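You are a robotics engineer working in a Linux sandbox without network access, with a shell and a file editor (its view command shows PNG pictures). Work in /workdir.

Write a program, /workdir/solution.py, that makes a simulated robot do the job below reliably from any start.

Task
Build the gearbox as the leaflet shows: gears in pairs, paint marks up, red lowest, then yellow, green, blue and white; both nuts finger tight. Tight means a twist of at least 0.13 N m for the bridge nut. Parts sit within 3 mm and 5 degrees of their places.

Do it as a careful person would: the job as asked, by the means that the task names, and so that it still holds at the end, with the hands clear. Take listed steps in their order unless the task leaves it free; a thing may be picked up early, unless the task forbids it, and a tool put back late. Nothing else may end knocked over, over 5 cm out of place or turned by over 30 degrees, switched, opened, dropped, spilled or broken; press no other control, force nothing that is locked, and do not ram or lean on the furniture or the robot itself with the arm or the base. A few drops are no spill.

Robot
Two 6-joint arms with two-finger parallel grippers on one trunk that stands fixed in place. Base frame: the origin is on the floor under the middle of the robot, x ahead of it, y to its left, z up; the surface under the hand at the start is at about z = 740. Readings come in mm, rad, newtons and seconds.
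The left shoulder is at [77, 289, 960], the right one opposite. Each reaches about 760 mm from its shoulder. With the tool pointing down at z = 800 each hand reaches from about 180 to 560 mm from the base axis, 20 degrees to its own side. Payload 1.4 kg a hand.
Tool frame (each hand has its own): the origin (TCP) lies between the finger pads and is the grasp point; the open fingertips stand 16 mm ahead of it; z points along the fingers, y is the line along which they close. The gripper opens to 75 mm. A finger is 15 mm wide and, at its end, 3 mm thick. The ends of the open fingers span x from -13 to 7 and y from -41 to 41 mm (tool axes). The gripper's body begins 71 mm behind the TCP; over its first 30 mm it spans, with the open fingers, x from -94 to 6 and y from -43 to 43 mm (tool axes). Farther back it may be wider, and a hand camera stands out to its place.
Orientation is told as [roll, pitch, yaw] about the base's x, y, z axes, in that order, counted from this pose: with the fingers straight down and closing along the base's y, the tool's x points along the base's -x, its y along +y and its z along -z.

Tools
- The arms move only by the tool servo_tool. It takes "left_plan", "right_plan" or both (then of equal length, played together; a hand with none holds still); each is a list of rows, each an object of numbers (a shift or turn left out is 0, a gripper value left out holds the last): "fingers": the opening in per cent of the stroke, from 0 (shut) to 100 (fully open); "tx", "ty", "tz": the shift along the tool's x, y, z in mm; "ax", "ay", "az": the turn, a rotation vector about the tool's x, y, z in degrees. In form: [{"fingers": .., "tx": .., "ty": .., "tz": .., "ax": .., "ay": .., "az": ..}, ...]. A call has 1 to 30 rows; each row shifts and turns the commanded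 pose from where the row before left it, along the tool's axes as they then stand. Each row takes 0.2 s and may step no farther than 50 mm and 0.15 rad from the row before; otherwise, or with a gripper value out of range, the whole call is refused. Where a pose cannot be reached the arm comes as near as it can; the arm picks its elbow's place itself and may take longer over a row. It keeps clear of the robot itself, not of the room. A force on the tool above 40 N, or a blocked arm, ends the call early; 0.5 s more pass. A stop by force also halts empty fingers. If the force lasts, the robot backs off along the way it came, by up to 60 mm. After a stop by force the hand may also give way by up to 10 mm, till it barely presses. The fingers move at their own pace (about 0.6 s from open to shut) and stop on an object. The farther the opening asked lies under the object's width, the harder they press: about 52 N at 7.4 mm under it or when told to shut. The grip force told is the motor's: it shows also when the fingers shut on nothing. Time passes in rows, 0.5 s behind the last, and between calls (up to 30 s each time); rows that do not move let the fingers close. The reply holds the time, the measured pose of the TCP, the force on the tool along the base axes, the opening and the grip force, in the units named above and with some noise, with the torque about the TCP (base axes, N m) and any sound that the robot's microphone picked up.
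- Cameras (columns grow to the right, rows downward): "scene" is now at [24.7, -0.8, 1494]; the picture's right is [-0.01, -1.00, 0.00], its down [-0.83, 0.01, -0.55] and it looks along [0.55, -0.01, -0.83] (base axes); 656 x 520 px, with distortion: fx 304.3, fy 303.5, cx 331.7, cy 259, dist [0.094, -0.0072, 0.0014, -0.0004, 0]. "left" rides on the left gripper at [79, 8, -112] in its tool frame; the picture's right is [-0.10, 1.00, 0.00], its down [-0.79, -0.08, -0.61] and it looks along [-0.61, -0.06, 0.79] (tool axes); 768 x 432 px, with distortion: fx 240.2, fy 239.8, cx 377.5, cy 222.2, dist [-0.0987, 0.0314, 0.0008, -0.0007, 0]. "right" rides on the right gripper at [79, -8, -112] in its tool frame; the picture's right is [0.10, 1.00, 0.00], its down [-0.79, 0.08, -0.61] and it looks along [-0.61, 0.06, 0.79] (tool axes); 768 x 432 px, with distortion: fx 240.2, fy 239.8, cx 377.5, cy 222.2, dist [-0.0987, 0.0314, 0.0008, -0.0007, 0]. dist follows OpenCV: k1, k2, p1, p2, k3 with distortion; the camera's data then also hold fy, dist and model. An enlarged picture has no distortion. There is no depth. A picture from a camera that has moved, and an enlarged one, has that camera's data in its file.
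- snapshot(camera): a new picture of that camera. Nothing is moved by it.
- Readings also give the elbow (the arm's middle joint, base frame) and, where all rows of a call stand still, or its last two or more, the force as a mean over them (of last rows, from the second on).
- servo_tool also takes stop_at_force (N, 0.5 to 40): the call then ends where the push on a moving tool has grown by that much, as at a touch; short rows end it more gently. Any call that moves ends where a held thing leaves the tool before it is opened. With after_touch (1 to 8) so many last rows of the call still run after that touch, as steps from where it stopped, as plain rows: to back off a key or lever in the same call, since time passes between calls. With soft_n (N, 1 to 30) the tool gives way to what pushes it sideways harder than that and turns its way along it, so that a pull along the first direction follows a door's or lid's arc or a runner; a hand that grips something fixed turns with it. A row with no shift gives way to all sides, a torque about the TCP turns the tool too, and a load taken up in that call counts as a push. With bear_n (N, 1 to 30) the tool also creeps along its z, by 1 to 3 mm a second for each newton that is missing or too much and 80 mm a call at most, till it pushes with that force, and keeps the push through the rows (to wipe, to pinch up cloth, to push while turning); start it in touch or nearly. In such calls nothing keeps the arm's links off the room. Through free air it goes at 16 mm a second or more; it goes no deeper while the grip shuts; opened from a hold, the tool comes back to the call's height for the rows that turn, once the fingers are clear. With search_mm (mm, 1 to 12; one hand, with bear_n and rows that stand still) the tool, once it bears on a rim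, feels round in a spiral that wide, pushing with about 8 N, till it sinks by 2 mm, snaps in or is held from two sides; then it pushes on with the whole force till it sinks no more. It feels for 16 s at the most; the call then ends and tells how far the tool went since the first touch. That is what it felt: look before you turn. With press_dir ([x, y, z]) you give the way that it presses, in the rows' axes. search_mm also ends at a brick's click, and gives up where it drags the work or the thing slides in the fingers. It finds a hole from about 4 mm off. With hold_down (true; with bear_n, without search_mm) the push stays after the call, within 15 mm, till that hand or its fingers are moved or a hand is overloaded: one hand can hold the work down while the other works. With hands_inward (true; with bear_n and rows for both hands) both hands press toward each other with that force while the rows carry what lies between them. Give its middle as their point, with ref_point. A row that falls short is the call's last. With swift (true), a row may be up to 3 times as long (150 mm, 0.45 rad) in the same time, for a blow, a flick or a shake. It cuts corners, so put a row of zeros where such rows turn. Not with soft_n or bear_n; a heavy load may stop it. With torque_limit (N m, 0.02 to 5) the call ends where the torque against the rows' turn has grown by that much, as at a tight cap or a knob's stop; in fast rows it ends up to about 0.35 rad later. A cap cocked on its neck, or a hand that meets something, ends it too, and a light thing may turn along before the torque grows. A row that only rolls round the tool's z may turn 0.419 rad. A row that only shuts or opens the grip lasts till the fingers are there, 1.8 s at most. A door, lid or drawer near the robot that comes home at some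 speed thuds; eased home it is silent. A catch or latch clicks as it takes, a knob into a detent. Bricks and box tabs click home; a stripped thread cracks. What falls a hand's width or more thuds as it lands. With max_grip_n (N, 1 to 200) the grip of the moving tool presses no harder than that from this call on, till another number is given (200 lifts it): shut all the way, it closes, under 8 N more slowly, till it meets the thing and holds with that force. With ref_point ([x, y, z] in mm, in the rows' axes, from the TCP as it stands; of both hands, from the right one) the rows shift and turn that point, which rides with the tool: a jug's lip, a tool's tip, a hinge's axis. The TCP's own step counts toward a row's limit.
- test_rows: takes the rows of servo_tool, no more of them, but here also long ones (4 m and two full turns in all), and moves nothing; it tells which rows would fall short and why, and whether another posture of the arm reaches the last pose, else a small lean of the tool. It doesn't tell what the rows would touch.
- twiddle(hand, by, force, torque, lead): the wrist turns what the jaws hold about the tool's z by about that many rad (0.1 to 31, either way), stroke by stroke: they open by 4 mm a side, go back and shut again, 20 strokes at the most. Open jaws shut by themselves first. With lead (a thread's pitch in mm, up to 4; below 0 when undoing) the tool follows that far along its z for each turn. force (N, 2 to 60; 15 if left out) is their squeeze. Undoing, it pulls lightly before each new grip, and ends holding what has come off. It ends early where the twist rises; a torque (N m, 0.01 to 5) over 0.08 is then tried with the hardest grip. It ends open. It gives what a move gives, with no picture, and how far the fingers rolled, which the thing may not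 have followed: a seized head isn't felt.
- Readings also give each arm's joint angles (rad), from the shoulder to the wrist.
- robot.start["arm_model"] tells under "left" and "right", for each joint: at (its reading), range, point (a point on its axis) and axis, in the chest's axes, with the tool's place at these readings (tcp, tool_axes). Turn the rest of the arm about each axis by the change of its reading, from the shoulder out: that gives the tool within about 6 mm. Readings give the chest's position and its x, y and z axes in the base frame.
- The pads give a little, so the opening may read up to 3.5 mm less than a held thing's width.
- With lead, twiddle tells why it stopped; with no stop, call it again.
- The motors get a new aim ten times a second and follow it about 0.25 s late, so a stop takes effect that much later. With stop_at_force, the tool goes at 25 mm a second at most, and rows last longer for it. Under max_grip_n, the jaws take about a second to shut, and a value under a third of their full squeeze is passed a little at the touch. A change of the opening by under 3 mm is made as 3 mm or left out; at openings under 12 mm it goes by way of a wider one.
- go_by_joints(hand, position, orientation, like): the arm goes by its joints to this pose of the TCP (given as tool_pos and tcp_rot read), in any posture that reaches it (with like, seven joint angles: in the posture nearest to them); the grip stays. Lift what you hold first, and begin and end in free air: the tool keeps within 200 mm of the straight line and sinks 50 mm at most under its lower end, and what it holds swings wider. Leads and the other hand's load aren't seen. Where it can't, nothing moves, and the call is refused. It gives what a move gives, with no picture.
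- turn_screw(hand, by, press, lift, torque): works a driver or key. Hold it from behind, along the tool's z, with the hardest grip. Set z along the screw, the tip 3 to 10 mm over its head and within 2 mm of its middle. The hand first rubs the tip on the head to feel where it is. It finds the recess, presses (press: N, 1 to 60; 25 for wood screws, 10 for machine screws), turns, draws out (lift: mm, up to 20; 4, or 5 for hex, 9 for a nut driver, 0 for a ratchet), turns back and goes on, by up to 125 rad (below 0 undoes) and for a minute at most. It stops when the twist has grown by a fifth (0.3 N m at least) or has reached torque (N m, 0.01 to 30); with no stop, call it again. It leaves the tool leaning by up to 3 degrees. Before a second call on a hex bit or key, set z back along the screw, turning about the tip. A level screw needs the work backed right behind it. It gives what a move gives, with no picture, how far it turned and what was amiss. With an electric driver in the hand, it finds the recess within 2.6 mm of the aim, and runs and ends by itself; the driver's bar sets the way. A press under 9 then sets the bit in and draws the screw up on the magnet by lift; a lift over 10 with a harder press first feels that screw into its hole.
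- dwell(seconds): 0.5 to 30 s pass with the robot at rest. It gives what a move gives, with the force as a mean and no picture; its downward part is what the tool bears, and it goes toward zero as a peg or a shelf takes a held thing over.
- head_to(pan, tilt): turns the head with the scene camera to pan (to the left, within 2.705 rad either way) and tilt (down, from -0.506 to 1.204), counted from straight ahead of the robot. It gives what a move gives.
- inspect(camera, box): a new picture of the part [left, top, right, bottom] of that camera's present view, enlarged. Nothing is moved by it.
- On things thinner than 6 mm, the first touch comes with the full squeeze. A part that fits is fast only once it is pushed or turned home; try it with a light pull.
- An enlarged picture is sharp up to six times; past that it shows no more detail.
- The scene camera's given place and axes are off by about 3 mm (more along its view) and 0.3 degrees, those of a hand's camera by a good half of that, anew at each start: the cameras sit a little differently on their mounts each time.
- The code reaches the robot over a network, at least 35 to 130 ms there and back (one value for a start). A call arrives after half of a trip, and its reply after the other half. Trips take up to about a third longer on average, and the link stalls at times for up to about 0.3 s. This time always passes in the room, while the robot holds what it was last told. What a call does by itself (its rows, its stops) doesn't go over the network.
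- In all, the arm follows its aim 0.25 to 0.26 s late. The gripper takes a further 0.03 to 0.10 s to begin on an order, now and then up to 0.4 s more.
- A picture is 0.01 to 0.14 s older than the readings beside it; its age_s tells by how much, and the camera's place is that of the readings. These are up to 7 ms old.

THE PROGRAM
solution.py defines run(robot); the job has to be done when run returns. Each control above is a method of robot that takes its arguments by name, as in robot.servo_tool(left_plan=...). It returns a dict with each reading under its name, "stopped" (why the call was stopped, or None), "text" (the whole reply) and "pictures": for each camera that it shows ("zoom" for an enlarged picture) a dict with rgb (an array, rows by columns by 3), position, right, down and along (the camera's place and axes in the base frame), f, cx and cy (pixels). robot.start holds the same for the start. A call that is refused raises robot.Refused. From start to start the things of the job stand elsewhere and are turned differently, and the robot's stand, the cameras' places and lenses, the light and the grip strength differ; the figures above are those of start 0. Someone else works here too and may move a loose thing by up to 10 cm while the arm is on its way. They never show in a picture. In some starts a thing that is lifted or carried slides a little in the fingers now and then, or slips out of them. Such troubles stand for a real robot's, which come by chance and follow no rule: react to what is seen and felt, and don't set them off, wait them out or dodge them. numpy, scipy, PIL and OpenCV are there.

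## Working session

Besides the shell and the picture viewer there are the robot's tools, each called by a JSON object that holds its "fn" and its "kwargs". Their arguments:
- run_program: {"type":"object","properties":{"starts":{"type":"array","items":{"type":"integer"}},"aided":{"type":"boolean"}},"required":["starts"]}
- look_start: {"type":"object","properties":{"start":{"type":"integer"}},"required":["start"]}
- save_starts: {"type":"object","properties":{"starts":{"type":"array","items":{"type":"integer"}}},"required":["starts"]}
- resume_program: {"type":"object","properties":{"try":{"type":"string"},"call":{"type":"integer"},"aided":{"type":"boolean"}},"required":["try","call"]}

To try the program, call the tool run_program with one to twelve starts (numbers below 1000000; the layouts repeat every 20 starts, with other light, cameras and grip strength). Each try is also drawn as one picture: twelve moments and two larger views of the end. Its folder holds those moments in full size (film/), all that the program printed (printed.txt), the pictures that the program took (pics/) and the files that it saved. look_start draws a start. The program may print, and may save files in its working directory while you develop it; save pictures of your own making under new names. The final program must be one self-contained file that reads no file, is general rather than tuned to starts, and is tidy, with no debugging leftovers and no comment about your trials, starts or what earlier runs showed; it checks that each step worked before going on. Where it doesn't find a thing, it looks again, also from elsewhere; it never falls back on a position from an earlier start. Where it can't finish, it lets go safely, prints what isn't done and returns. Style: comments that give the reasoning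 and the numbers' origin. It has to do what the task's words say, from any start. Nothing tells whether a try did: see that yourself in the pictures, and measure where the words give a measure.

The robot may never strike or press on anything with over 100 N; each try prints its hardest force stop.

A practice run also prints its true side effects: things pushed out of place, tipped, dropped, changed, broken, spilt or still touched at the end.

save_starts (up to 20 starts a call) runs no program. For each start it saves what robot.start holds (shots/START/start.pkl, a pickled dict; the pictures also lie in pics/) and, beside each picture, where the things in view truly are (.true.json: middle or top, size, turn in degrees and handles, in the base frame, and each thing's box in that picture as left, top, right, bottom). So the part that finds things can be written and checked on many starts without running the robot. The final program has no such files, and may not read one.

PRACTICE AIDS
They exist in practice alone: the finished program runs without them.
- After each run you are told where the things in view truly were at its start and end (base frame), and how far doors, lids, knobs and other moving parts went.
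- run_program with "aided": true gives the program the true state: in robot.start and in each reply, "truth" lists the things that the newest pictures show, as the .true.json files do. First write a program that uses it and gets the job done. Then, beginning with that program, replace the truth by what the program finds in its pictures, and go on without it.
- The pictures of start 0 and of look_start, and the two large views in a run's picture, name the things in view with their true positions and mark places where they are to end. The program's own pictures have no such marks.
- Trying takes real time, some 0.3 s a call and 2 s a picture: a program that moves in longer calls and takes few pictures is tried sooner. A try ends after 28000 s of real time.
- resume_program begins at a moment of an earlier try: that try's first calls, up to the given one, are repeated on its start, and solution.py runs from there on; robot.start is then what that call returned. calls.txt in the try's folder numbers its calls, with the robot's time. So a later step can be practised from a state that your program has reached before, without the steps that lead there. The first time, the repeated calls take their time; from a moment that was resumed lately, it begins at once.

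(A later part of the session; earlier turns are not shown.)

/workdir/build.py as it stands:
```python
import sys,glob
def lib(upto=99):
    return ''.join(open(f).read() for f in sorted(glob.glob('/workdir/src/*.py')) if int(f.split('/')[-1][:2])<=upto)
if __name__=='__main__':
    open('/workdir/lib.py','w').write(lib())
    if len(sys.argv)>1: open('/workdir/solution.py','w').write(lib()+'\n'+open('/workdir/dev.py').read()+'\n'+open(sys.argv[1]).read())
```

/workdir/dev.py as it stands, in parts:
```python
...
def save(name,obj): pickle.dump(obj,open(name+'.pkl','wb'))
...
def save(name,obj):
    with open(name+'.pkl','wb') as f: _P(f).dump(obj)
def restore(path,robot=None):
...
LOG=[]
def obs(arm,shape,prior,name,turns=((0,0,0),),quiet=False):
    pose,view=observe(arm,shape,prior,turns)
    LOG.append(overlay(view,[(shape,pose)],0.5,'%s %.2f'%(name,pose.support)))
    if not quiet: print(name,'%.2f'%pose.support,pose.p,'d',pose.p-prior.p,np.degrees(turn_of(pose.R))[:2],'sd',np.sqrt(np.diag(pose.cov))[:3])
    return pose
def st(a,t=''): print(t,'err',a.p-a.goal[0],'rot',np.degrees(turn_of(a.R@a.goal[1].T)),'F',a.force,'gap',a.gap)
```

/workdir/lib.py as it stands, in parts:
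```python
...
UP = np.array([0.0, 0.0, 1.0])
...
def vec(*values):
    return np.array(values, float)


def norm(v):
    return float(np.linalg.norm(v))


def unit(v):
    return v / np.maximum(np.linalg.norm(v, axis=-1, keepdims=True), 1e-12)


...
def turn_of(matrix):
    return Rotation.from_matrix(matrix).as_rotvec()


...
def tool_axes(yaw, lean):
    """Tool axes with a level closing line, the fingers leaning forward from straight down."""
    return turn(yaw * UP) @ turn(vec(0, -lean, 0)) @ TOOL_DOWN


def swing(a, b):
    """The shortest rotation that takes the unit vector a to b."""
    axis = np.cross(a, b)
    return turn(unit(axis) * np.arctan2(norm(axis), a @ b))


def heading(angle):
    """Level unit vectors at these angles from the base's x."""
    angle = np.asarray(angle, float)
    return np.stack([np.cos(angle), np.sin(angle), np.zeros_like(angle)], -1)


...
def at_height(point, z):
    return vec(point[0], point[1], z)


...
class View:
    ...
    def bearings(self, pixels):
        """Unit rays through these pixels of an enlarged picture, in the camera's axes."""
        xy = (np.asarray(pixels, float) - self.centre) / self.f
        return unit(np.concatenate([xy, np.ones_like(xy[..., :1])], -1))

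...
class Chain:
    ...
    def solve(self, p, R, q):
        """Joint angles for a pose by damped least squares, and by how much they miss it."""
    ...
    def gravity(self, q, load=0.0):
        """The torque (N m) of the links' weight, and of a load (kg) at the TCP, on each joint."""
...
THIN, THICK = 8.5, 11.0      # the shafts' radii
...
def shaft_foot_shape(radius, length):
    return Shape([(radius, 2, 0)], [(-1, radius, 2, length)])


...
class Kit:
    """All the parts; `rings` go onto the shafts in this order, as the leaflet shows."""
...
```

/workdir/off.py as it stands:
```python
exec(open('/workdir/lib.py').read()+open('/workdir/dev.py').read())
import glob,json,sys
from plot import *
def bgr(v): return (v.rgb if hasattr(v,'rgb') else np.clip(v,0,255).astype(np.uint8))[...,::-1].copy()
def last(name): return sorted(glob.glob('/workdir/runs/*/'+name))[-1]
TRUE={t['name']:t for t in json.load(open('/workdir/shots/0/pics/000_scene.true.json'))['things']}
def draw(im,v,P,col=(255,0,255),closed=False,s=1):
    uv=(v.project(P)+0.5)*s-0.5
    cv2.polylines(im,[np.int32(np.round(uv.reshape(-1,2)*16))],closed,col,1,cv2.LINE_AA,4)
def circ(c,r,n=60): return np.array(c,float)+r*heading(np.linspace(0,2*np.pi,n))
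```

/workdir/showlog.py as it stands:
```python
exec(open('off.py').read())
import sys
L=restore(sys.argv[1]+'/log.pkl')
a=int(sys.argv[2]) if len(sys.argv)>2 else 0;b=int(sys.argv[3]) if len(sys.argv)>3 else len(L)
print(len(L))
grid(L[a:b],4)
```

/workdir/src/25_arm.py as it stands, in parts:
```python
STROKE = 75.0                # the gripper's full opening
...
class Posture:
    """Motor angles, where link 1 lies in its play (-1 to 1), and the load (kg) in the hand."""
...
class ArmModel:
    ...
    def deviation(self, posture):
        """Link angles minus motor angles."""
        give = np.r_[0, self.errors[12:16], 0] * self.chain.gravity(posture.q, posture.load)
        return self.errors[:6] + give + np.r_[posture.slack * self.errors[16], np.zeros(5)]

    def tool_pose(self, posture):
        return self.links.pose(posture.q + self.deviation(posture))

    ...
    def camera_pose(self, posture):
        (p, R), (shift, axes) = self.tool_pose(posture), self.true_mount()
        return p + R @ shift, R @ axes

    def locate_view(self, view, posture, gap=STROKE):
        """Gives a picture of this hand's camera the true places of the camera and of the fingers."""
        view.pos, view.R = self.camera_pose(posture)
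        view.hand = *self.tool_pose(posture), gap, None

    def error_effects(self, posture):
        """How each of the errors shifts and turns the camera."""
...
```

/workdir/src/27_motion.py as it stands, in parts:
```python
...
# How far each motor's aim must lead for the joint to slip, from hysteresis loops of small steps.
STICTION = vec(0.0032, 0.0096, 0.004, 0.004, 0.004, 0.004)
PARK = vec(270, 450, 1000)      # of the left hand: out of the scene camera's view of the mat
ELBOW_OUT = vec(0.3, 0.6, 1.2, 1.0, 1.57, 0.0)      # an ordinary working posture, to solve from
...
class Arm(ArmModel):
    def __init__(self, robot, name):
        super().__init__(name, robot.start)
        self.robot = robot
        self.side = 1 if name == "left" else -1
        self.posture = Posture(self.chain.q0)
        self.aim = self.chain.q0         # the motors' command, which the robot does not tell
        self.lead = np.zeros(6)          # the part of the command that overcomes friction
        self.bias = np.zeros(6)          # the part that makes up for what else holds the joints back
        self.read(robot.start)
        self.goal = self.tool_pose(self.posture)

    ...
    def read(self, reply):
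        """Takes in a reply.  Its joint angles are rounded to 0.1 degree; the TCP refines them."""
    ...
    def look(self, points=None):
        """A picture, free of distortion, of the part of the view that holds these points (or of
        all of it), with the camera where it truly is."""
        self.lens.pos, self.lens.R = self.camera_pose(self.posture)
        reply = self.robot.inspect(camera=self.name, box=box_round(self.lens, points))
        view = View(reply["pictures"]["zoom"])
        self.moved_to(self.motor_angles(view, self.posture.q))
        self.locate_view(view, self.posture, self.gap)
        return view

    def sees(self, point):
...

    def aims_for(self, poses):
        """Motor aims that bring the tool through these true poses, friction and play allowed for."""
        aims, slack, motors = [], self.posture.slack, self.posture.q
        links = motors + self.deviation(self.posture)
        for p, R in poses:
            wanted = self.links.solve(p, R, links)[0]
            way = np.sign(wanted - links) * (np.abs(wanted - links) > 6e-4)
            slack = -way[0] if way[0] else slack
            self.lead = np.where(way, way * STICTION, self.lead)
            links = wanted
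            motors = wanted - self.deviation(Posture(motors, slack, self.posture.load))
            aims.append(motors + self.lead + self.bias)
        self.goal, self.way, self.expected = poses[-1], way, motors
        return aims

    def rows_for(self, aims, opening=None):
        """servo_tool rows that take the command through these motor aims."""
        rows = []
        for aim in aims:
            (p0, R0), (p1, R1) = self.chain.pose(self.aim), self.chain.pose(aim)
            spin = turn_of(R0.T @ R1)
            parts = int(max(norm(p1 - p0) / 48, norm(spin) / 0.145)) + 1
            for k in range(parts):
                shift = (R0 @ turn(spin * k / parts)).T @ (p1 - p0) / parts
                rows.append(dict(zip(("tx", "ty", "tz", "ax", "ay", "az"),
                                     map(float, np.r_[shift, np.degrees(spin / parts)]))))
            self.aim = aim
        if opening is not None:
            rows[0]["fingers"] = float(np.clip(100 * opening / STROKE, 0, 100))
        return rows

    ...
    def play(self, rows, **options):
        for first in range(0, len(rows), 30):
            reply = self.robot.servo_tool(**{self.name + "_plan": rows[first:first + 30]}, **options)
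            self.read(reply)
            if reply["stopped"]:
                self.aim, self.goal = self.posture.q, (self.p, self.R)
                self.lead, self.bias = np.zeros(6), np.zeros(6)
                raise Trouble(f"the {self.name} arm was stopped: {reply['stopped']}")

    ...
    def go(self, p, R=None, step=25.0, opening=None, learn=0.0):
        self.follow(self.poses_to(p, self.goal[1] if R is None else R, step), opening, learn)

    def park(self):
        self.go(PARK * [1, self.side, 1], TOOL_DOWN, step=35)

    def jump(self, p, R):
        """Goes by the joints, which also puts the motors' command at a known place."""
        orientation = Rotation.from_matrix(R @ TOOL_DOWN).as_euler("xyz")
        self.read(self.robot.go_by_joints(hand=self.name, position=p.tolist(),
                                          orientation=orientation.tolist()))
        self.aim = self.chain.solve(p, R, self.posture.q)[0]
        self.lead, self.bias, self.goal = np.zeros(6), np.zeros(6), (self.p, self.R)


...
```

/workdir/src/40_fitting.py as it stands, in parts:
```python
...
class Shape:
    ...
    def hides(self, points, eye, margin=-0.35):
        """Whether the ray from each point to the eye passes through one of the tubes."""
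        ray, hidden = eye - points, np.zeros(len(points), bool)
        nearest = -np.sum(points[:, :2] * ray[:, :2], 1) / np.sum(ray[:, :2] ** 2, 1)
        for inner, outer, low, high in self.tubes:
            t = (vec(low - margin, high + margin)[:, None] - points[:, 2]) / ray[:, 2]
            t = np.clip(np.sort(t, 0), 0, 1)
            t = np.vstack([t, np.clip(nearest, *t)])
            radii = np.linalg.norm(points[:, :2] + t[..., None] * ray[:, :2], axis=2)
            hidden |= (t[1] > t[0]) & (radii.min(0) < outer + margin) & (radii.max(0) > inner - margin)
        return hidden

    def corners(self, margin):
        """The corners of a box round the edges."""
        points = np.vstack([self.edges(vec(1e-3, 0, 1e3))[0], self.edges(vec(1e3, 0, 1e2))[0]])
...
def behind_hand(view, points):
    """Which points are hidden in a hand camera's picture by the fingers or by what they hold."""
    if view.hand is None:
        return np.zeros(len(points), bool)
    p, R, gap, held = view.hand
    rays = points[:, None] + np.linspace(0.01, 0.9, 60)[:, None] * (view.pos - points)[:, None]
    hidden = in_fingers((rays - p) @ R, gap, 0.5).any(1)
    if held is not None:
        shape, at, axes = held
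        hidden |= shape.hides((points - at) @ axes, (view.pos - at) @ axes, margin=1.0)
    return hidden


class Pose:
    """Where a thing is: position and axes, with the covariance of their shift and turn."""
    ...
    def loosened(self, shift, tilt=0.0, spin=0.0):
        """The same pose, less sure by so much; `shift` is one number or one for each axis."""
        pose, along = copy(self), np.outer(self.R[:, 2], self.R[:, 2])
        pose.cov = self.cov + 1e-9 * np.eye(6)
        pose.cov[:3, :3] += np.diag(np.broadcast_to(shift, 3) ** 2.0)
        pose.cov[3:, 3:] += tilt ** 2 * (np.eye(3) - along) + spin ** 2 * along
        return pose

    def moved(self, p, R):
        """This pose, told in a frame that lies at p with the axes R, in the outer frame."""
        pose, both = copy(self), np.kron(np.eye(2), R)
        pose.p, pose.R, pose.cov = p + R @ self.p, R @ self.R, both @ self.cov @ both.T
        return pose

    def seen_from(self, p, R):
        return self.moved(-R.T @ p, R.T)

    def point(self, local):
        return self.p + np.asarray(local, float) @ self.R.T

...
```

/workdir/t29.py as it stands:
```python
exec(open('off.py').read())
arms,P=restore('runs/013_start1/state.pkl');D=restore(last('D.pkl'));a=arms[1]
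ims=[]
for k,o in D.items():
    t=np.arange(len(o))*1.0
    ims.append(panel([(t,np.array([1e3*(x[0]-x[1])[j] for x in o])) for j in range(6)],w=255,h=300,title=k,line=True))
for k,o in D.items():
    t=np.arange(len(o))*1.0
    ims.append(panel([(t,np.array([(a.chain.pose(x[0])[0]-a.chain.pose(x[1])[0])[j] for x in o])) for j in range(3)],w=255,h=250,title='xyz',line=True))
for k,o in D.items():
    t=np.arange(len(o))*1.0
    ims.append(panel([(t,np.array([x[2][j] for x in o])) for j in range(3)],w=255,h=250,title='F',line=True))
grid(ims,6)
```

{"fn": "resume_program", "kwargs": {"try": "013_start1", "call": 92}}

```text
start 1: the program ran to its end; ended at 291 s after 128 calls; force stops 0; side effects: none; picture: runs/016_start1/film.png
truly, at the start (base frame, mm): thin gear shaft middle [590.0, 225.0, 829.0], turned -90.0 degrees; small thrust collar middle [360.0, 65.0, 756.0], turned -90.0 degrees; red marked bright gear middle [495.0, 240.0, 761.0], turned -90.0 degrees; yellow marked bright gear middle [375.0, 150.0, 761.0], turned -90.0 degrees; green marked bright gear middle [585.0, 150.0, 761.0], turned -90.0 degrees; blue marked bright gear middle [485.0, 160.0, 761.0], turned -90.0 degrees; white marked bright gear middle [390.0, 250.0, 761.0], turned -90.0 degrees; small shaft sleeve middle [355.0, 0.0, 758.0], turned -90.0 degrees; thick gear shaft middle [590.0, -295.0, 829.0], turned -90.0 degrees; large thrust collar middle [360.0, -125.0, 756.0], turned -90.0 degrees; red marked dark gear middle [375.0, -225.0, 761.0], turned -90.0 degrees; yellow marked dark gear middle [510.0, -355.0, 761.0], turned -90.0 degrees; green marked dark gear middle [490.0, -235.0, 761.0], turned -90.0 degrees; blue marked dark gear middle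 [395.0, -345.0, 761.0], turned -90.0 degrees; white marked dark gear middle [587.0, -210.0, 761.0], turned -90.0 degrees; large shaft sleeve middle [355.0, -60.0, 758.0], turned -90.0 degrees
truly, at the end (base frame, mm): thin gear shaft middle [590.0, 225.0, 829.0], turned -90.0 degrees; small thrust collar middle [360.0, 65.0, 756.0], turned -90.0 degrees; red marked bright gear middle [495.0, 240.0, 761.0], turned -90.0 degrees; yellow marked bright gear middle [375.0, 150.0, 761.0], turned -90.0 degrees; green marked bright gear middle [585.0, 150.0, 761.0], turned -90.0 degrees; blue marked bright gear middle [485.0, 160.0, 761.0], turned -90.0 degrees; white marked bright gear middle [390.0, 250.0, 761.0], turned -90.0 degrees; small shaft sleeve middle [355.0, 0.0, 758.0], turned -90.0 degrees; thick gear shaft middle [590.0, -295.0, 829.0], turned -90.0 degrees; large thrust collar middle [360.0, -125.0, 756.0], turned -90.0 degrees; red marked dark gear middle [375.0, -225.0, 761.0], turned -90.0 degrees; yellow marked dark gear middle [510.0, -355.0, 761.0], turned -90.0 degrees; green marked dark gear middle [490.0, -235.0, 761.0], turned -90.0 degrees; blue marked dark gear middle [395.0, -345.0, 761.0], turned -90.0 degrees; white marked dark gear middle [587.0, -210.0, 761.0], turned -90.0 degrees; large shaft sleeve middle [355.0, -60.0, 758.0], turned -90.0 degrees
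```

```bash
cd /workdir; python t29.py
```

```text
(no output)
```

View /workdir/pics/m.png

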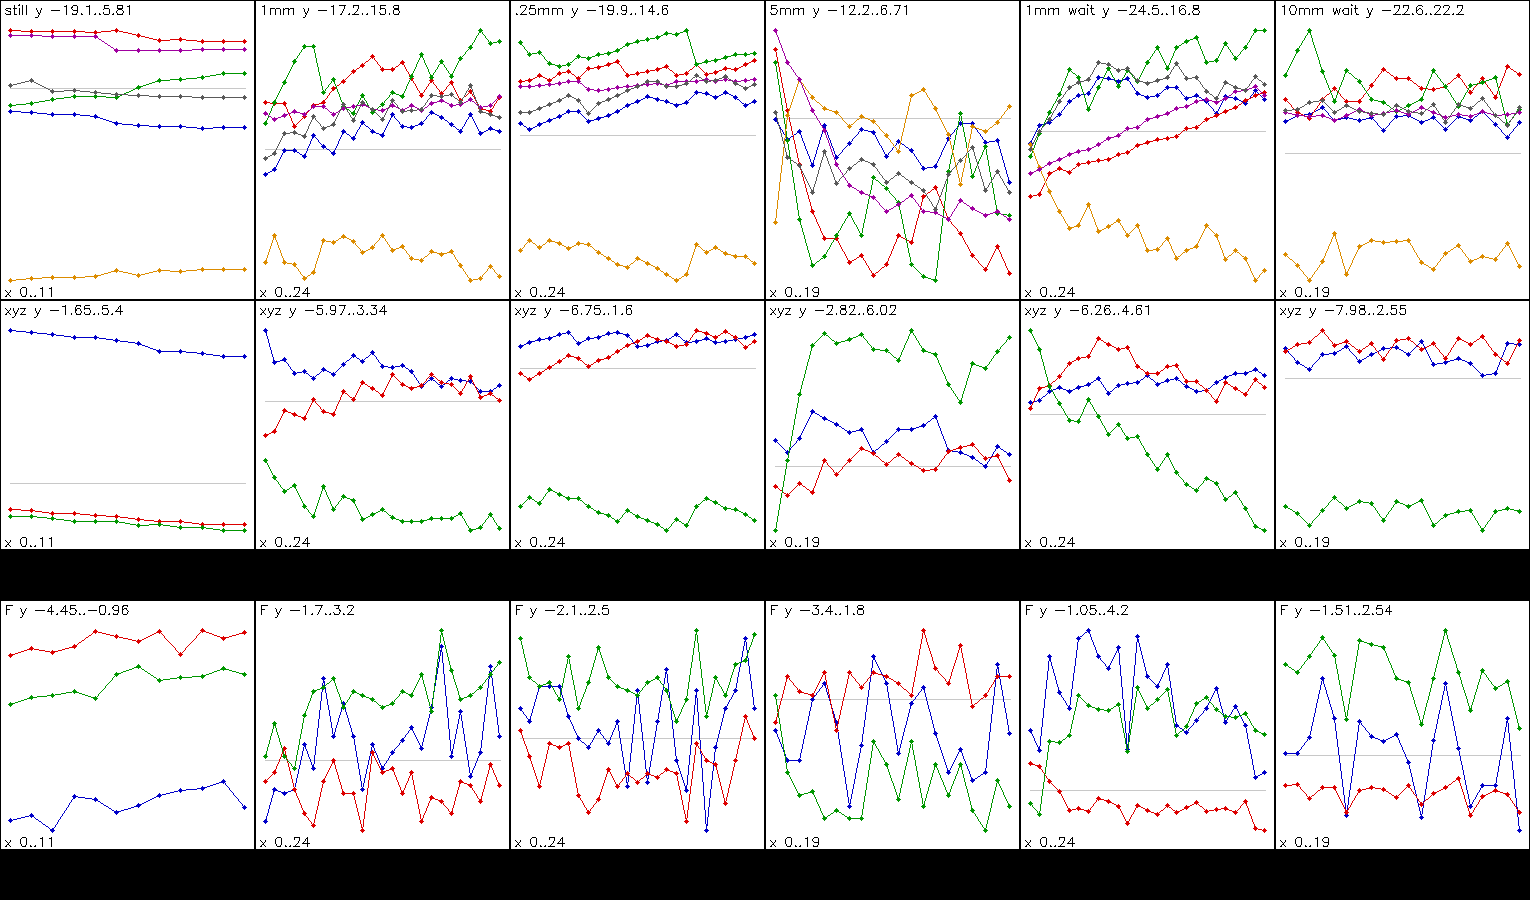

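```bash
cd /workdir; python - <<'E'
s=open('src/27_motion.py').read()
s=s.replace('''STICTION = vec(0.0032, 0.0096, 0.004, 0.004, 0.004, 0.004)
''','''STICTION = vec(0.0035, 0.010, 0.006, 0.005, 0.004, 0.004)
SOFTNESS = 1 / vec(80, 80, 80, 9, 9, 10)     # rad that a motor yields per N m, from weighed loads
''')
s=s.replace('''        self.lead = np.zeros(6)          # the part of the command that overcomes friction
        self.bias = np.zeros(6)          # the part that makes up for what else holds the joints back
''','''        self.bias = np.zeros(6)          # the part of it that makes up for unforeseen shortfalls
        self.held = None                 # the shape in the fingers, and its pose in the tool's axes
''')
old=s[s.index('    def aims_for'):s.index('    def rows_for')]
new='''    def aims_for(self, poses):
        """Motor aims that bring the tool through these true poses, with friction, play and load
        allowed for.  A joint that need not move is aimed where it is, so that friction holds it."""
        aims, way, slack, motors = [], np.zeros(6), self.posture.slack, self.posture.q
        links = passed = motors + self.deviation(self.posture)
        for p, R in poses:
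            links = self.links.solve(p, R, links)[0]
            moves = np.abs(links - passed) > 6e-4
            way, passed = np.where(moves, np.sign(links - passed), way), np.where(moves, links, passed)
            slack = -way[0] if way[0] else slack
            motors = links - self.deviation(Posture(motors, slack, self.posture.load))
            burden = self.chain.gravity(motors, self.posture.load) - self.chain.gravity(motors)
            aims.append(motors + way * STICTION - burden * SOFTNESS + self.bias)
        self.goal, self.expected = poses[-1], motors
        return aims

'''
s=s.replace(old,new)
s=s.replace('''                self.aim, self.goal = self.posture.q, (self.p, self.R)
                self.lead, self.bias = np.zeros(6), np.zeros(6)
''','''                self.aim, self.bias, self.goal = self.posture.q, np.zeros(6), (self.p, self.R)
''')
s=s.replace("self.lead, self.bias, self.goal = np.zeros(6), np.zeros(6), (self.p, self.R)","self.bias, self.goal = np.zeros(6), (self.p, self.R)")
s=s.replace('''        self.locate_view(view, self.posture, self.gap)
        return view
''','''        self.locate_view(view, self.posture)
        view.hand = self.p, self.R, self.gap, self.held
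        return view
''')
open('src/27_motion.py','w').write(s)
s=open('src/25_arm.py').read()
s=s.replace('''    def locate_view(self, view, posture, gap=STROKE):
        """Gives a picture of this hand's camera the true places of the camera and of the fingers."""
        view.pos, view.R = self.camera_pose(posture)
        view.hand = *self.tool_pose(posture), gap, None

''','')
open('src/25_arm.py','w').write(s)
s=open('src/27_motion.py').read()
s=s.replace("        self.locate_view(view, self.posture)\n","        view.pos, view.R = self.camera_pose(self.posture)\n")
open('src/27_motion.py','w').write(s)
s=open('src/40_fitting.py').read()
old=s[s.index('    if held is not None:'):s.index('    return hidden\n\n\nclass Pose')]
s=s.replace(old,'''    if held is not None:
        shape, pose = held[0], held[1].moved(p, R)
        hidden |= shape.hides((points - pose.p) @ pose.R, (view.pos - pose.p) @ pose.R, margin=1.0)
''')
open('src/40_fitting.py','w').write(s)
E
cat > e11.py <<'E'
def observe_held(a,shape,prior,name):
    a.held=None
    pose=obs(a,shape,prior.moved(a.p,a.R),name,quiet=True).seen_from(a.p,a.R)
    print(name,'held %.2f'%pose.support,pose.p,'d',pose.p-prior.p,np.degrees(turn_of(pose.R@prior.R.T)))
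    a.held=shape,pose
    return pose
def tool_for(held,x,axis,R):
    R=swing(R@held.axis,axis)@R
    return x-R@held.p,R
def line_up(a,held,x,axis,R,high,low,tol=0.6):
    for h in np.linspace(high,low,6):
        a.go(*tool_for(held,x+h*axis,axis,R),step=8,learn=0.6)
        off=a.p+a.R@held.p-x;e=norm(np.cross(off,axis));print('%.1f/%.1f'%(e,off@axis-h),end=' ')
        if e<tol: break
    print()
def weigh(a):
    g=(a.chain.gravity(a.posture.q,1)-a.chain.gravity(a.posture.q))*SOFTNESS
    return a.posture.load+(g@(a.posture.q-a.expected))/(g@g)
def run(robot):
    arms,P=restore('/workdir/runs/013_start1/state.pkl',robot);L,Rr=arms;P=dict(P);k=Kit()
    for a in arms: a.held=None
    try:
      for a,sh,b,yaw,lean in ((L,k.shafts[0],k.bearings[0],-0.3,0.45),(Rr,k.shafts[1],k.bearings[1],0.15,0.45)):
        top=Pose(P[sh.name].p,shift=(5,5,2),tilt=0.02);R=tool_axes(yaw,lean)
        a.go(top.p+vec(-50,0,30),R,opening=50,learn=0.6)
        top=obs(a,sh.shape,top,'top')
        g=top.p-14*top.axis-R@vec(0,0,3)
        a.go(g,R,step=8,learn=0.6);st(a,'at')
        a.play([dict(fingers=0.0)])
        a.posture.load=sh.mass
        foot=Pose(top.point((0,0,-155)),top.R).seen_from(a.p,a.R).loosened(2,0.02)
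        a.go(g+60*UP,step=10,learn=0.6);st(a,'up');print(sh.mass,weigh(a))
        fs=shaft_foot_shape(sh.bore,100)
        foot=observe_held(a,fs,foot,'foot')
        seat=Pose(P[b.name].p,shift=(4,4,1.5),tilt=0.01)
        R=tool_axes(-0.45*a.side,lean)
        a.go(*tool_for(foot,seat.p+vec(-40,a.side*40,35),UP,R),step=20)
        a.go(*tool_for(foot,seat.p+vec(0,0,40),UP,R),step=12,learn=0.6);st(a,'over')
        seat=obs(a,b.shape,seat,'seat')
        foot=observe_held(a,fs,foot.loosened(1,0.01),'foot')
        line_up(a,foot,seat.p,UP,R,10,4)
        for z in (-10,-26):
            a.go(*tool_for(foot,seat.p+vec(0,0,z),UP,R),step=3);st(a,z)
        a.posture.load=0;a.go(*a.goal);st(a,'rest')
        a.play([dict(fingers=60.0)]);a.held=None
        top=Pose(seat.p+vec(0,0,130),shift=(3,3,2),tilt=0.02)
        a.go(a.goal[0]+vec(0,0,45)-30*heading(-0.45*a.side),step=10)
        top=obs(a,sh.shape,top,'top');print('rel',top.p-seat.p)
        P[sh.name]=top;P[b.name]=seat
        a.park()
      save('state',(arms,list(P.items())))
      robot.dwell(seconds=0.6)
      z={THIN:0,THICK:0}
      for ring in k.rings[:6]:
        a,sh,b=(L,k.shafts[0],k.bearings[0]) if ring.bore==THIN else (Rr,k.shafts[1],k.bearings[1]);lean=0.42
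        pose=Pose(P[ring.name].p,shift=(4,4,1),tilt=0.005);R=tool_axes(-0.3*a.side,lean)
        floor=7 if ring.teeth else ring.height-0.7
        def grip(): return pose.p-(floor-0.3)*UP-R@vec(7,0,16)+4*unit(R[:,0]*[1,1,0])
        a.go(at_height(grip(),960),R,opening=ring.width+14);a.go(grip()+35*UP,learn=0.6)
        pose=obs(a,ring.shape,pose,ring.name)
        a.go(grip()+10*UP,step=8,learn=0.6);a.go(grip(),step=4,learn=0.3);st(a,'at')
        a.play([dict(fingers=0.0)]);held=pose.seen_from(a.p,a.R);held.p[1]=0
        a.posture.load=ring.mass
        a.go(grip()+30*UP,step=8);st(a,'up');print(ring.mass,weigh(a))
        held=observe_held(a,ring.shape,held.loosened(1,0.03),ring.name)
        top=P[sh.name].loosened((3,3,0.2),0.02);R=tool_axes(-0.45*a.side,lean)
        up=ring.height+8+0.9*max(ring.teeth,17)
        p,R2=tool_for(held,top.p+up*UP,UP,R)
        a.go(at_height(a.goal[0],p[2]));a.go(p,R2,step=20,learn=0.6)
        top=obs(a,sh.shape,top,'top');P[sh.name]=top
        held=observe_held(a,ring.shape,held.loosened(.5,0.02),ring.name)
        line_up(a,held,top.p,top.axis,R,ring.height+9,ring.height+3)
        z[ring.bore]+=ring.height;seat=P[b.name].p[2]+z[ring.bore]
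        for d in (ring.height-12,max(-55,seat-top.p[2])):
            a.go(*tool_for(held,top.p+d*top.axis,top.axis,R),step=3 if d>-15 else 8);st(a,d)
        a.posture.load=0;a.held=None
        a.play([dict(fingers=100*(ring.width+10)/75)]);a.go(*a.goal)
        a.go(a.goal[0]+vec(0,0,85),step=15)
        obs(a,ring.shape,Pose(at_height(P[b.name].p,seat),shift=(1,1,2),tilt=0.01),'seated')
        a.park()
    finally:
      save('log',LOG)
E
python build.py e11.py
```

```text
(no output)
```

{"fn": "resume_program", "kwargs": {"try": "013_start1", "call": 92}}

```text
start 1: the program crashed; ended at 342 s after 158 calls; force stops 0; side effects: none; picture: runs/017_start1/film.png
truly, at the start (base frame, mm): thin gear shaft middle [590.0, 225.0, 829.0], turned -90.0 degrees; small thrust collar middle [360.0, 65.0, 756.0], turned -90.0 degrees; red marked bright gear middle [495.0, 240.0, 761.0], turned -90.0 degrees; yellow marked bright gear middle [375.0, 150.0, 761.0], turned -90.0 degrees; green marked bright gear middle [585.0, 150.0, 761.0], turned -90.0 degrees; blue marked bright gear middle [485.0, 160.0, 761.0], turned -90.0 degrees; white marked bright gear middle [390.0, 250.0, 761.0], turned -90.0 degrees; small shaft sleeve middle [355.0, 0.0, 758.0], turned -90.0 degrees; thick gear shaft middle [590.0, -295.0, 829.0], turned -90.0 degrees; large thrust collar middle [360.0, -125.0, 756.0], turned -90.0 degrees; red marked dark gear middle [375.0, -225.0, 761.0], turned -90.0 degrees; yellow marked dark gear middle [510.0, -355.0, 761.0], turned -90.0 degrees; green marked dark gear middle [490.0, -235.0, 761.0], turned -90.0 degrees; blue marked dark gear middle [395.0, -345.0, 761.0], turned -90.0 degrees; white marked dark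 gear middle [587.0, -210.0, 761.0], turned -90.0 degrees; large shaft sleeve middle [355.0, -60.0, 758.0], turned -90.0 degrees
truly, at the end (base frame, mm): thin gear shaft middle [466.0, 10.0, 834.0], turned -106.0 degrees; small thrust collar middle [466.0, 10.0, 786.0], turned -99.0 degrees; red marked bright gear middle [466.0, 10.0, 799.0], turned -99.0 degrees; yellow marked bright gear middle [466.0, 10.0, 818.0], turned -99.0 degrees; green marked bright gear middle [585.0, 150.0, 761.0], turned -90.0 degrees; blue marked bright gear middle [485.0, 160.0, 761.0], turned -90.0 degrees; white marked bright gear middle [390.0, 250.0, 761.0], turned -90.0 degrees; small shaft sleeve middle [355.0, 0.0, 758.0], turned -90.0 degrees; thick gear shaft middle [458.0, -51.0, 834.0], turned -73.0 degrees; large thrust collar middle [459.0, -51.0, 786.0], turned -81.0 degrees; red marked dark gear middle [458.0, -52.0, 799.0], turned -81.0 degrees; yellow marked dark gear middle [505.0, -355.0, 761.0], turned -91.0 degrees; green marked dark gear middle [490.0, -235.0, 761.0], turned -90.0 degrees; blue marked dark gear middle [395.0, -345.0, 761.0], turned -90.0 degrees; white marked dark gear middle [587.0, -210.0, 761.0], turned -90.0 degrees; large shaft sleeve middle [355.0, -60.0, 758.0], turned -90.0 degrees
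err [0.93 0.01 7.15] rot [ 0.12 -0.31 -0.15] F [ 2.1  1.3 -3.2] gap 34.2
-55 err [1.34 0.72 1.38] rot [ 0.09 -0.09  0.31] F [ 0.2 -0.1 -2.6] gap 34.2
seated 0.32 [466.59 -47.76 808.18] d [-0.85  1.16 -0.06] [0.03 0.01] sd [0.47 0.27 0.99]
yellow bright gear 0.57 [383.32 154.83 770.66] d [-0.22  2.55 -1.08] [0.02 0.18] sd [0.53 0.21 0.52]
at err [-0.83  1.04 -0.12] rot [ 0.1  -0.01  0.13] F [-0.5  2.3  1.8] gap 43.8
up err [-1.34  0.45 -2.15] rot [0.05 0.27 0.03] F [ 0.   0.7 -3.8] gap 28.7
0.11822107679769665 0.13770256139488143
yellow bright gear held 0.53 [-1.44 -0.84 11.11] d [ 0.36 -0.84 -0.45] [ 0.26  0.47 -0.15]
top 0.68 [473.79  13.58 911.92] d [ 0.11 -0.25 -0.04] [0.25 0.93] sd [0.57 0.34 0.69]
yellow bright gear held 0.53 [-1.3  -0.85 10.96] d [ 0.14 -0.01 -0.15] [ 0.14  0.19 -0.06]
1.6/3.7 1.5/4.7 0.4/-0.7 
7 err [ 0.4  -0.18  0.36] rot [0.07 0.03 0.1 ] F [ 3.1 -2.3 -0.5] gap 28.7
-55 err [-0.43  0.35 -1.31] rot [ 0.   -0.16 -0.01] F [1.1 0.6 0.5] gap 28.7
seated 0.09 [479.74  10.   824.3 ] d [-1.79 -0.71 -3.08] [-0.01 -0.01] sd [0.63 0.4  1.14]
yellow dark gear 0.68 [ 518.81 -351.38  769.67] d [ 0.78  1.6  -0.37] [-0.03  0.16] sd [0.51 0.2  0.54]
at err [-0.43 -0.13 -0.79] rot [ 0.09 -0.09 -0.08] F [ 0.4 -0.1  2.2] gap 49.3
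up err [-0.88 -0.43 -3.78] rot [-0.08 -0.01 -0.04] F [-2.2  0.6 -3.8] gap 34.2
0.4488393424183737 0.42325959309942707
yellow dark gear held 0.64 [-0.44 -0.02  9.99] d [ 0.05 -0.02 -0.53] [-0.1   0.26  0.02]
Traceback (most recent call last):
  File "solution.py", line 1215, in run
    a.go(at_height(a.goal[0],p[2]));a.go(p,R2,step=20,learn=0.6)
    ~~~~^^^^^^^^^^^^^^^^^^^^^^^^^^^
  File "solution.py", line 396, in go
    self.follow(self.poses_to(p, self.goal[1] if R is None else R, step), opening, learn)
    ~~~~~~~~~~~^^^^^^^^^^^^^^^^^^^^^^^^^^^^^^^^^^^^^^^^^^^^^^^^^^^^^^^^^^^^^^^^^^^^^^^^^^
  File "solution.py", line 392, in follow
    self.play(self.rows_for(self.aims_for(poses), opening))
    ~~~~~~~~~^^^^^^^^^^^^^^^^^^^^^^^^^^^^^^^^^^^^^^^^^^^^^^
  File "solution.py", line 388, in play
    raise Trouble(f"the {self.name} arm was stopped: {reply['stopped']}")
<run_path>.Trouble: the right arm was stopped: stopped in row 4 (right hand): the held thing left the tool; the commanded pose is now the measured one
```

```bash
cd /workdir; cut -c1-120 runs/017_start1/printed.txt; python showlog.py runs/017_start1 10 30
```

```text
top 0.72 [597.87 228.31 906.12] d [-3.58 -3.76 -0.86] [-0.15  0.39] sd [1.66 0.54 1.  ]
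at err [ 0.41 -0.74  0.95] rot [-0.1  -0.04 -0.23] F [-9.7  0.9 -2.2] gap 49.9
up err [-3.57  0.06 -6.98] rot [0.13 1.58 0.05] F [-5.4  0.7 -4.6] gap 16.2
0.27617799922570124 0.5070170024923372
foot held 0.71 [ 63.12  -0.32 128.71] d [-0.91 -0.32 -0.87] [-0.35 -0.45  0.19]
over err [ 1.74 -0.86  3.21] rot [-0.48 -0.63 -0.05] F [-10.9   8.8  -7.7] gap 16.2
seat 0.76 [481.52  10.71 781.38] d [-0.49 -0.17 -1.63] [0.11 0.33] sd [0.43 0.27 1.04]
foot held 0.80 [ 63.1   -0.41 129.24] d [-0.02 -0.09  0.53] [ 0.01  0.08 -0.02]
2.1/0.9 0.9/0.1 0.5/1.4 
-10 err [-0.1   0.21  0.71] rot [0.07 0.03 0.07] F [-0.1  0.1 -0.5] gap 16.2
-26 err [-0.42  0.3   1.84] rot [ 0.03 -0.07 -0.17] F [ 3.2 -2.3  0.1] gap 16.2
rest err [-0.36  0.44  2.12] rot [ 0.01 -0.17 -0.13] F [ 5.  -4.3  3.7] gap 16.2
top 0.66 [482.79  11.73 911.89] d [1.26 1.02 0.51] [-0.11  0.44] sd [1.22 0.67 0.9 ]
rel [  1.26   1.02 130.51]
top 0.68 [ 598.06 -292.12  906.39] d [-2.19  4.9  -0.61] [-0.16  0.41] sd [1.45 0.29 0.9 ]
at err [-0.65 -2.11 -0.82] rot [ 0.17  0.18 -0.19] F [-10.7  -0.5  -1.1] gap 49.9
up err [-0.73  0.51 -0.42] rot [-0.14 -0.24 -0.03] F [-9.  -0.3 -7.3] gap 21.2
0.462526476211901 0.3284252335359792
foot held 0.87 [ 61.12   1.02 129.17] d [-0.89 -0.05  0.02] [-0.54 -0.25  0.31]
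over err [-1.64  4.75 -0.34] rot [-0.79  0.28  0.57] F [-6.6 -2.8 -7.2] gap 21.2
seat 0.73 [467.44 -48.92 781.25] d [-14.55   2.94  -1.76] [-0.06  0.24] sd [0.4  0.23 1.01]
foot held 0.75 [ 61.05   0.26 129.19] d [-0.07 -0.77  0.02] [ 0.27 -0.2  -0.12]
3.0/-1.3 1.9/0.3 0.5/1.3 
-10 err [-0.97  0.36  4.57] rot [ 0.21 -0.01  0.31] F [ 1.1  0.  -1.1] gap 21.2
-26 err [-0.68  0.4   3.49] rot [0.05 0.19 0.22] F [-0.4  0.7 -2.8] gap 21.2
rest err [-0.82  0.49  2.02] rot [0.15 0.14 0.15] F [4.3 2.6 2.9] gap 21.2
top 0.62 [467.32 -47.93 911.57] d [-0.12  0.99  0.32] [-0.07  0.46] sd [1.08 0.59 0.83]
rel [ -0.12   0.99 130.32]
small collar 0.70 [367.73  68.53 759.65] d [ 2.31  0.16 -0.35] [0.03 0.09] sd [0.53 0.21 0.52]
at err [ 0.39  0.18 -0.43] rot [ 0.01 -0.34  0.07] F [ 0.4 -1.4  2.6] gap 48.1
up err [-1.58  1.79 -0.48] rot [ 0.14  0.3  -0.19] F [-0.2  0.8 -3.1] gap 31.3
0.0394584037290878 0.07478643396493559
small collar held 0.72 [ 0.51 -0.9  10.02] d [ 0.22 -0.9  -0.43] [ 0.09  0.62 -0.04]
top 0.65 [473.85  13.89 912.04] d [-8.94  2.16  0.14] [0.07 0.87] sd [0.67 0.42 0.73]
small collar held 0.69 [ 0.52 -0.97 10.03] d [ 0.01 -0.07  0.01] [ 0.05 -0.03 -0.02]
1.7/-0.8 2.1/-4.8 2.0/-3.1 2.4/3.2 1.8/2.2 0.7/-0.2 
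-4 err [ 0.01 -0.37  2.94] rot [-0.12 -0.07 -0.17] F [ 3.5 -2.2  0.9] gap 31.3
-55 err [ 0.61 -0.12  4.77] rot [-0.3  -0.4   0.07] F [ 0.7 -0.5  1.1] gap 31.3
seated 0.17 [478.59  10.52 784.81] d [-2.93 -0.19 -4.57] [-0.04  0.02] sd [0.53 0.31 1.23]
large collar 0.60 [ 367.44 -121.62  759.74] d [ 2.07  2.12 -0.25] [-0.01  0.07] sd [0.5  0.21 0.54]
at err [-0.13  1.13  0.09] rot [ 0.02 -0.01  0.07] F [0.2 0.9 2.3] gap 52.2
up err [ 0.6  -0.31 -0.75] rot [ 0.19 -0.34 -0.04] F [ 1.1  0.9 -3.7] gap 36.5
0.04735008447490536 -0.0533054850939307
large collar held 0.75 [ 0.05 -0.02 11.19] d [-0.69 -0.02  0.04] [-0.84  0.92  0.33]
top 0.70 [466.72 -47.64 911.58] d [-0.6   0.29  0.01] [-0.36  1.07] sd [0.63 0.36 0.68]
large collar held 0.76 [ 0.02  0.02 11.24] d [-0.03  0.04  0.05] [ 0.01  0.02 -0.  ]
1.0/2.8 0.5/-0.1 
-4 err [ 0.71 -0.2   0.77] rot [ 0.18  0.   -0.05] F [-0.1  0.8  1.4] gap 36.5
-55 err [0.92 0.59 2.58] rot [ 0.09 -0.37  0.04] F [ 1.1 -1.   1.1] gap 36.5
seated 0.44 [466.26 -47.4  789.79] d [-1.19  1.52  0.54] [0.02 0.03] sd [0.43 0.24 1.01]
red bright gear 0.69 [502.78 244.07 769.62] d [-0.1   1.93 -1.3 ] [0.01 0.16] sd [0.52 0.21 0.54]
at err [ 2.03 -0.03  0.61] rot [-0.08 -0.48  0.15] F [0.7 0.  2.2] gap 43.5
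up err [-0.9   0.05 -3.81] rot [-0.06  0.48  0.08] F [-3.6  0.4 -2.2] gap 28.7
0.06948994819227321 0.1378886377930663
red bright gear held 0.67 [ 1.88 -0.89 10.6 ] d [-0.06 -0.89 -0.08] [ 0.19  0.29 -0.13]
top 0.67 [473.68  13.82 911.96] d [-0.18 -0.07 -0.08] [0.19 0.87] sd [0.57 0.35 0.7 ]
red bright gear held 0.58 [ 1.92 -0.88 10.54] d [ 0.04  0.02 -0.06] [-0.01  0.05 -0.01]
0.3/1.3 
7 err [ 0.53 -0.48 -2.2 ] rot [-0.05 -0.09 -0.02] F [ 8.7 -6.2  1.5] gap 28.7
-55 err [0.4  0.19 1.22] rot [-0.31 -0.55  0.12] F [-4.3  2.1  0.5] gap 28.7
seated 0.09 [480.74  12.6  804.65] d [-0.78  1.89 -3.73] [-0.01 -0.05] sd [0.6  0.38 1.21]
red dark gear 0.65 [ 383.29 -222.18  770.64] d [ 0.49 -0.15 -0.96] [-0.03  0.19] sd [0.52 0.19 0.54]
at err [-0.04 -0.71 -0.13] rot [ 0.07 -0.22 -0.01] F [ 0.3 -1.7  1.7] gap 48.4
up err [ 0.83 -0.18 -0.22] rot [ 0.13 -0.36  0.  ] F [-2.  -0.7 -6.6] gap 34.2
0.5539959883563927 0.4653695105796674
red dark gear held 0.70 [-0.07  0.01 10.99] d [-0.04  0.01 -0.21] [-0.03  0.59  0.07]
top 0.74 [467.16 -47.93 911.58] d [ 0.44 -0.29 -0.  ] [-0.49  1.19] sd [0.45 0.27 0.68]
red dark gear held 0.61 [-0.12 -0.03 10.99] d [-0.05 -0.04  0.  ] [-0.04 -0.15  0.03]
0.1/2.1 
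7 err [0.93 0.01 7.15] rot [ 0.12 -0.31 -0.15] F [ 2.1  1.3 -3.2] gap 34.2
-55 err [1.34 0.72 1.38] rot [ 0.09 -0.09  0.31] F [ 0.2 -0.1 -2.6] gap 34.2
seated 0.32 [466.59 -47.76 808.18] d [-0.85  1.16 -0.06] [0.03 0.01] sd [0.47 0.27 0.99]
yellow bright gear 0.57 [383.32 154.83 770.66] d [-0.22  2.55 -1.08] [0.02 0.18] sd [0.53 0.21 0.52]
at err [-0.83  1.04 -0.12] rot [ 0.1  -0.01  0.13] F [-0.5  2.3  1.8] gap 43.8
up err [-1.34  0.45 -2.15] rot [0.05 0.27 0.03] F [ 0.   0.7 -3.8] gap 28.7
0.11822107679769665 0.13770256139488143
yellow bright gear held 0.53 [-1.44 -0.84 11.11] d [ 0.36 -0.84 -0.45] [ 0.26  0.47 -0.15]
top 0.68 [473.79  13.58 911.92] d [ 0.11 -0.25 -0.04] [0.25 0.93] sd [0.57 0.34 0.69]
yellow bright gear held 0.53 [-1.3  -0.85 10.96] d [ 0.14 -0.01 -0.15] [ 0.14  0.19 -0.06]
1.6/3.7 1.5/4.7 0.4/-0.7 
7 err [ 0.4  -0.18  0.36] rot [0.07 0.03 0.1 ] F [ 3.1 -2.3 -0.5] gap 28.7
-55 err [-0.43  0.35 -1.31] rot [ 0.   -0.16 -0.01] F [1.1 0.6 0.5] gap 28.7
seated 0.09 [479.74  10.   824.3 ] d [-1.79 -0.71 -3.08] [-0.01 -0.01] sd [0.63 0.4  1.14]
yellow dark gear 0.68 [ 518.81 -351.38  769.67] d [ 0.78  1.6  -0.37] [-0.03  0.16] sd [0.51 0.2  0.54]
at err [-0.43 -0.13 -0.79] rot [ 0.09 -0.09 -0.08] F [ 0.4 -0.1  2.2] gap 49.3
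up err [-0.88 -0.43 -3.78] rot [-0.08 -0.01 -0.04] F [-2.2  0.6 -3.8] gap 34.2
0.4488393424183737 0.42325959309942707
yellow dark gear held 0.64 [-0.44 -0.02  9.99] d [ 0.05 -0.02 -0.53] [-0.1   0.26  0.02]
Traceback (most recent call last):
  File "solution.py", line 1215, in run
    a.go(at_height(a.goal[0],p[2]));a.go(p,R2,step=20,learn=0.6)
    ~~~~^^^^^^^^^^^^^^^^^^^^^^^^^^^
  File "solution.py", line 396, in go
    self.follow(self.poses_to(p, self.goal[1] if R is None else R, step), opening, learn)
    ~~~~~~~~~~~^^^^^^^^^^^^^^^^^^^^^^^^^^^^^^^^^^^^^^^^^^^^^^^^^^^^^^^^^^^^^^^^^^^^^^^^^^
  File "solution.py", line 392, in follow
    self.play(self.rows_for(self.aims_for(poses), opening))
    ~~~~~~~~~^^^^^^^^^^^^^^^^^^^^^^^^^^^^^^^^^^^^^^^^^^^^^^
  File "solution.py", line 388, in play
    raise Trouble(f"the {self.name} arm was stopped: {reply['stopped']}")
<run_path>.Trouble: the right arm was stopped: stopped in row 4 (right hand): the held thing left the tool; the commande
37
```

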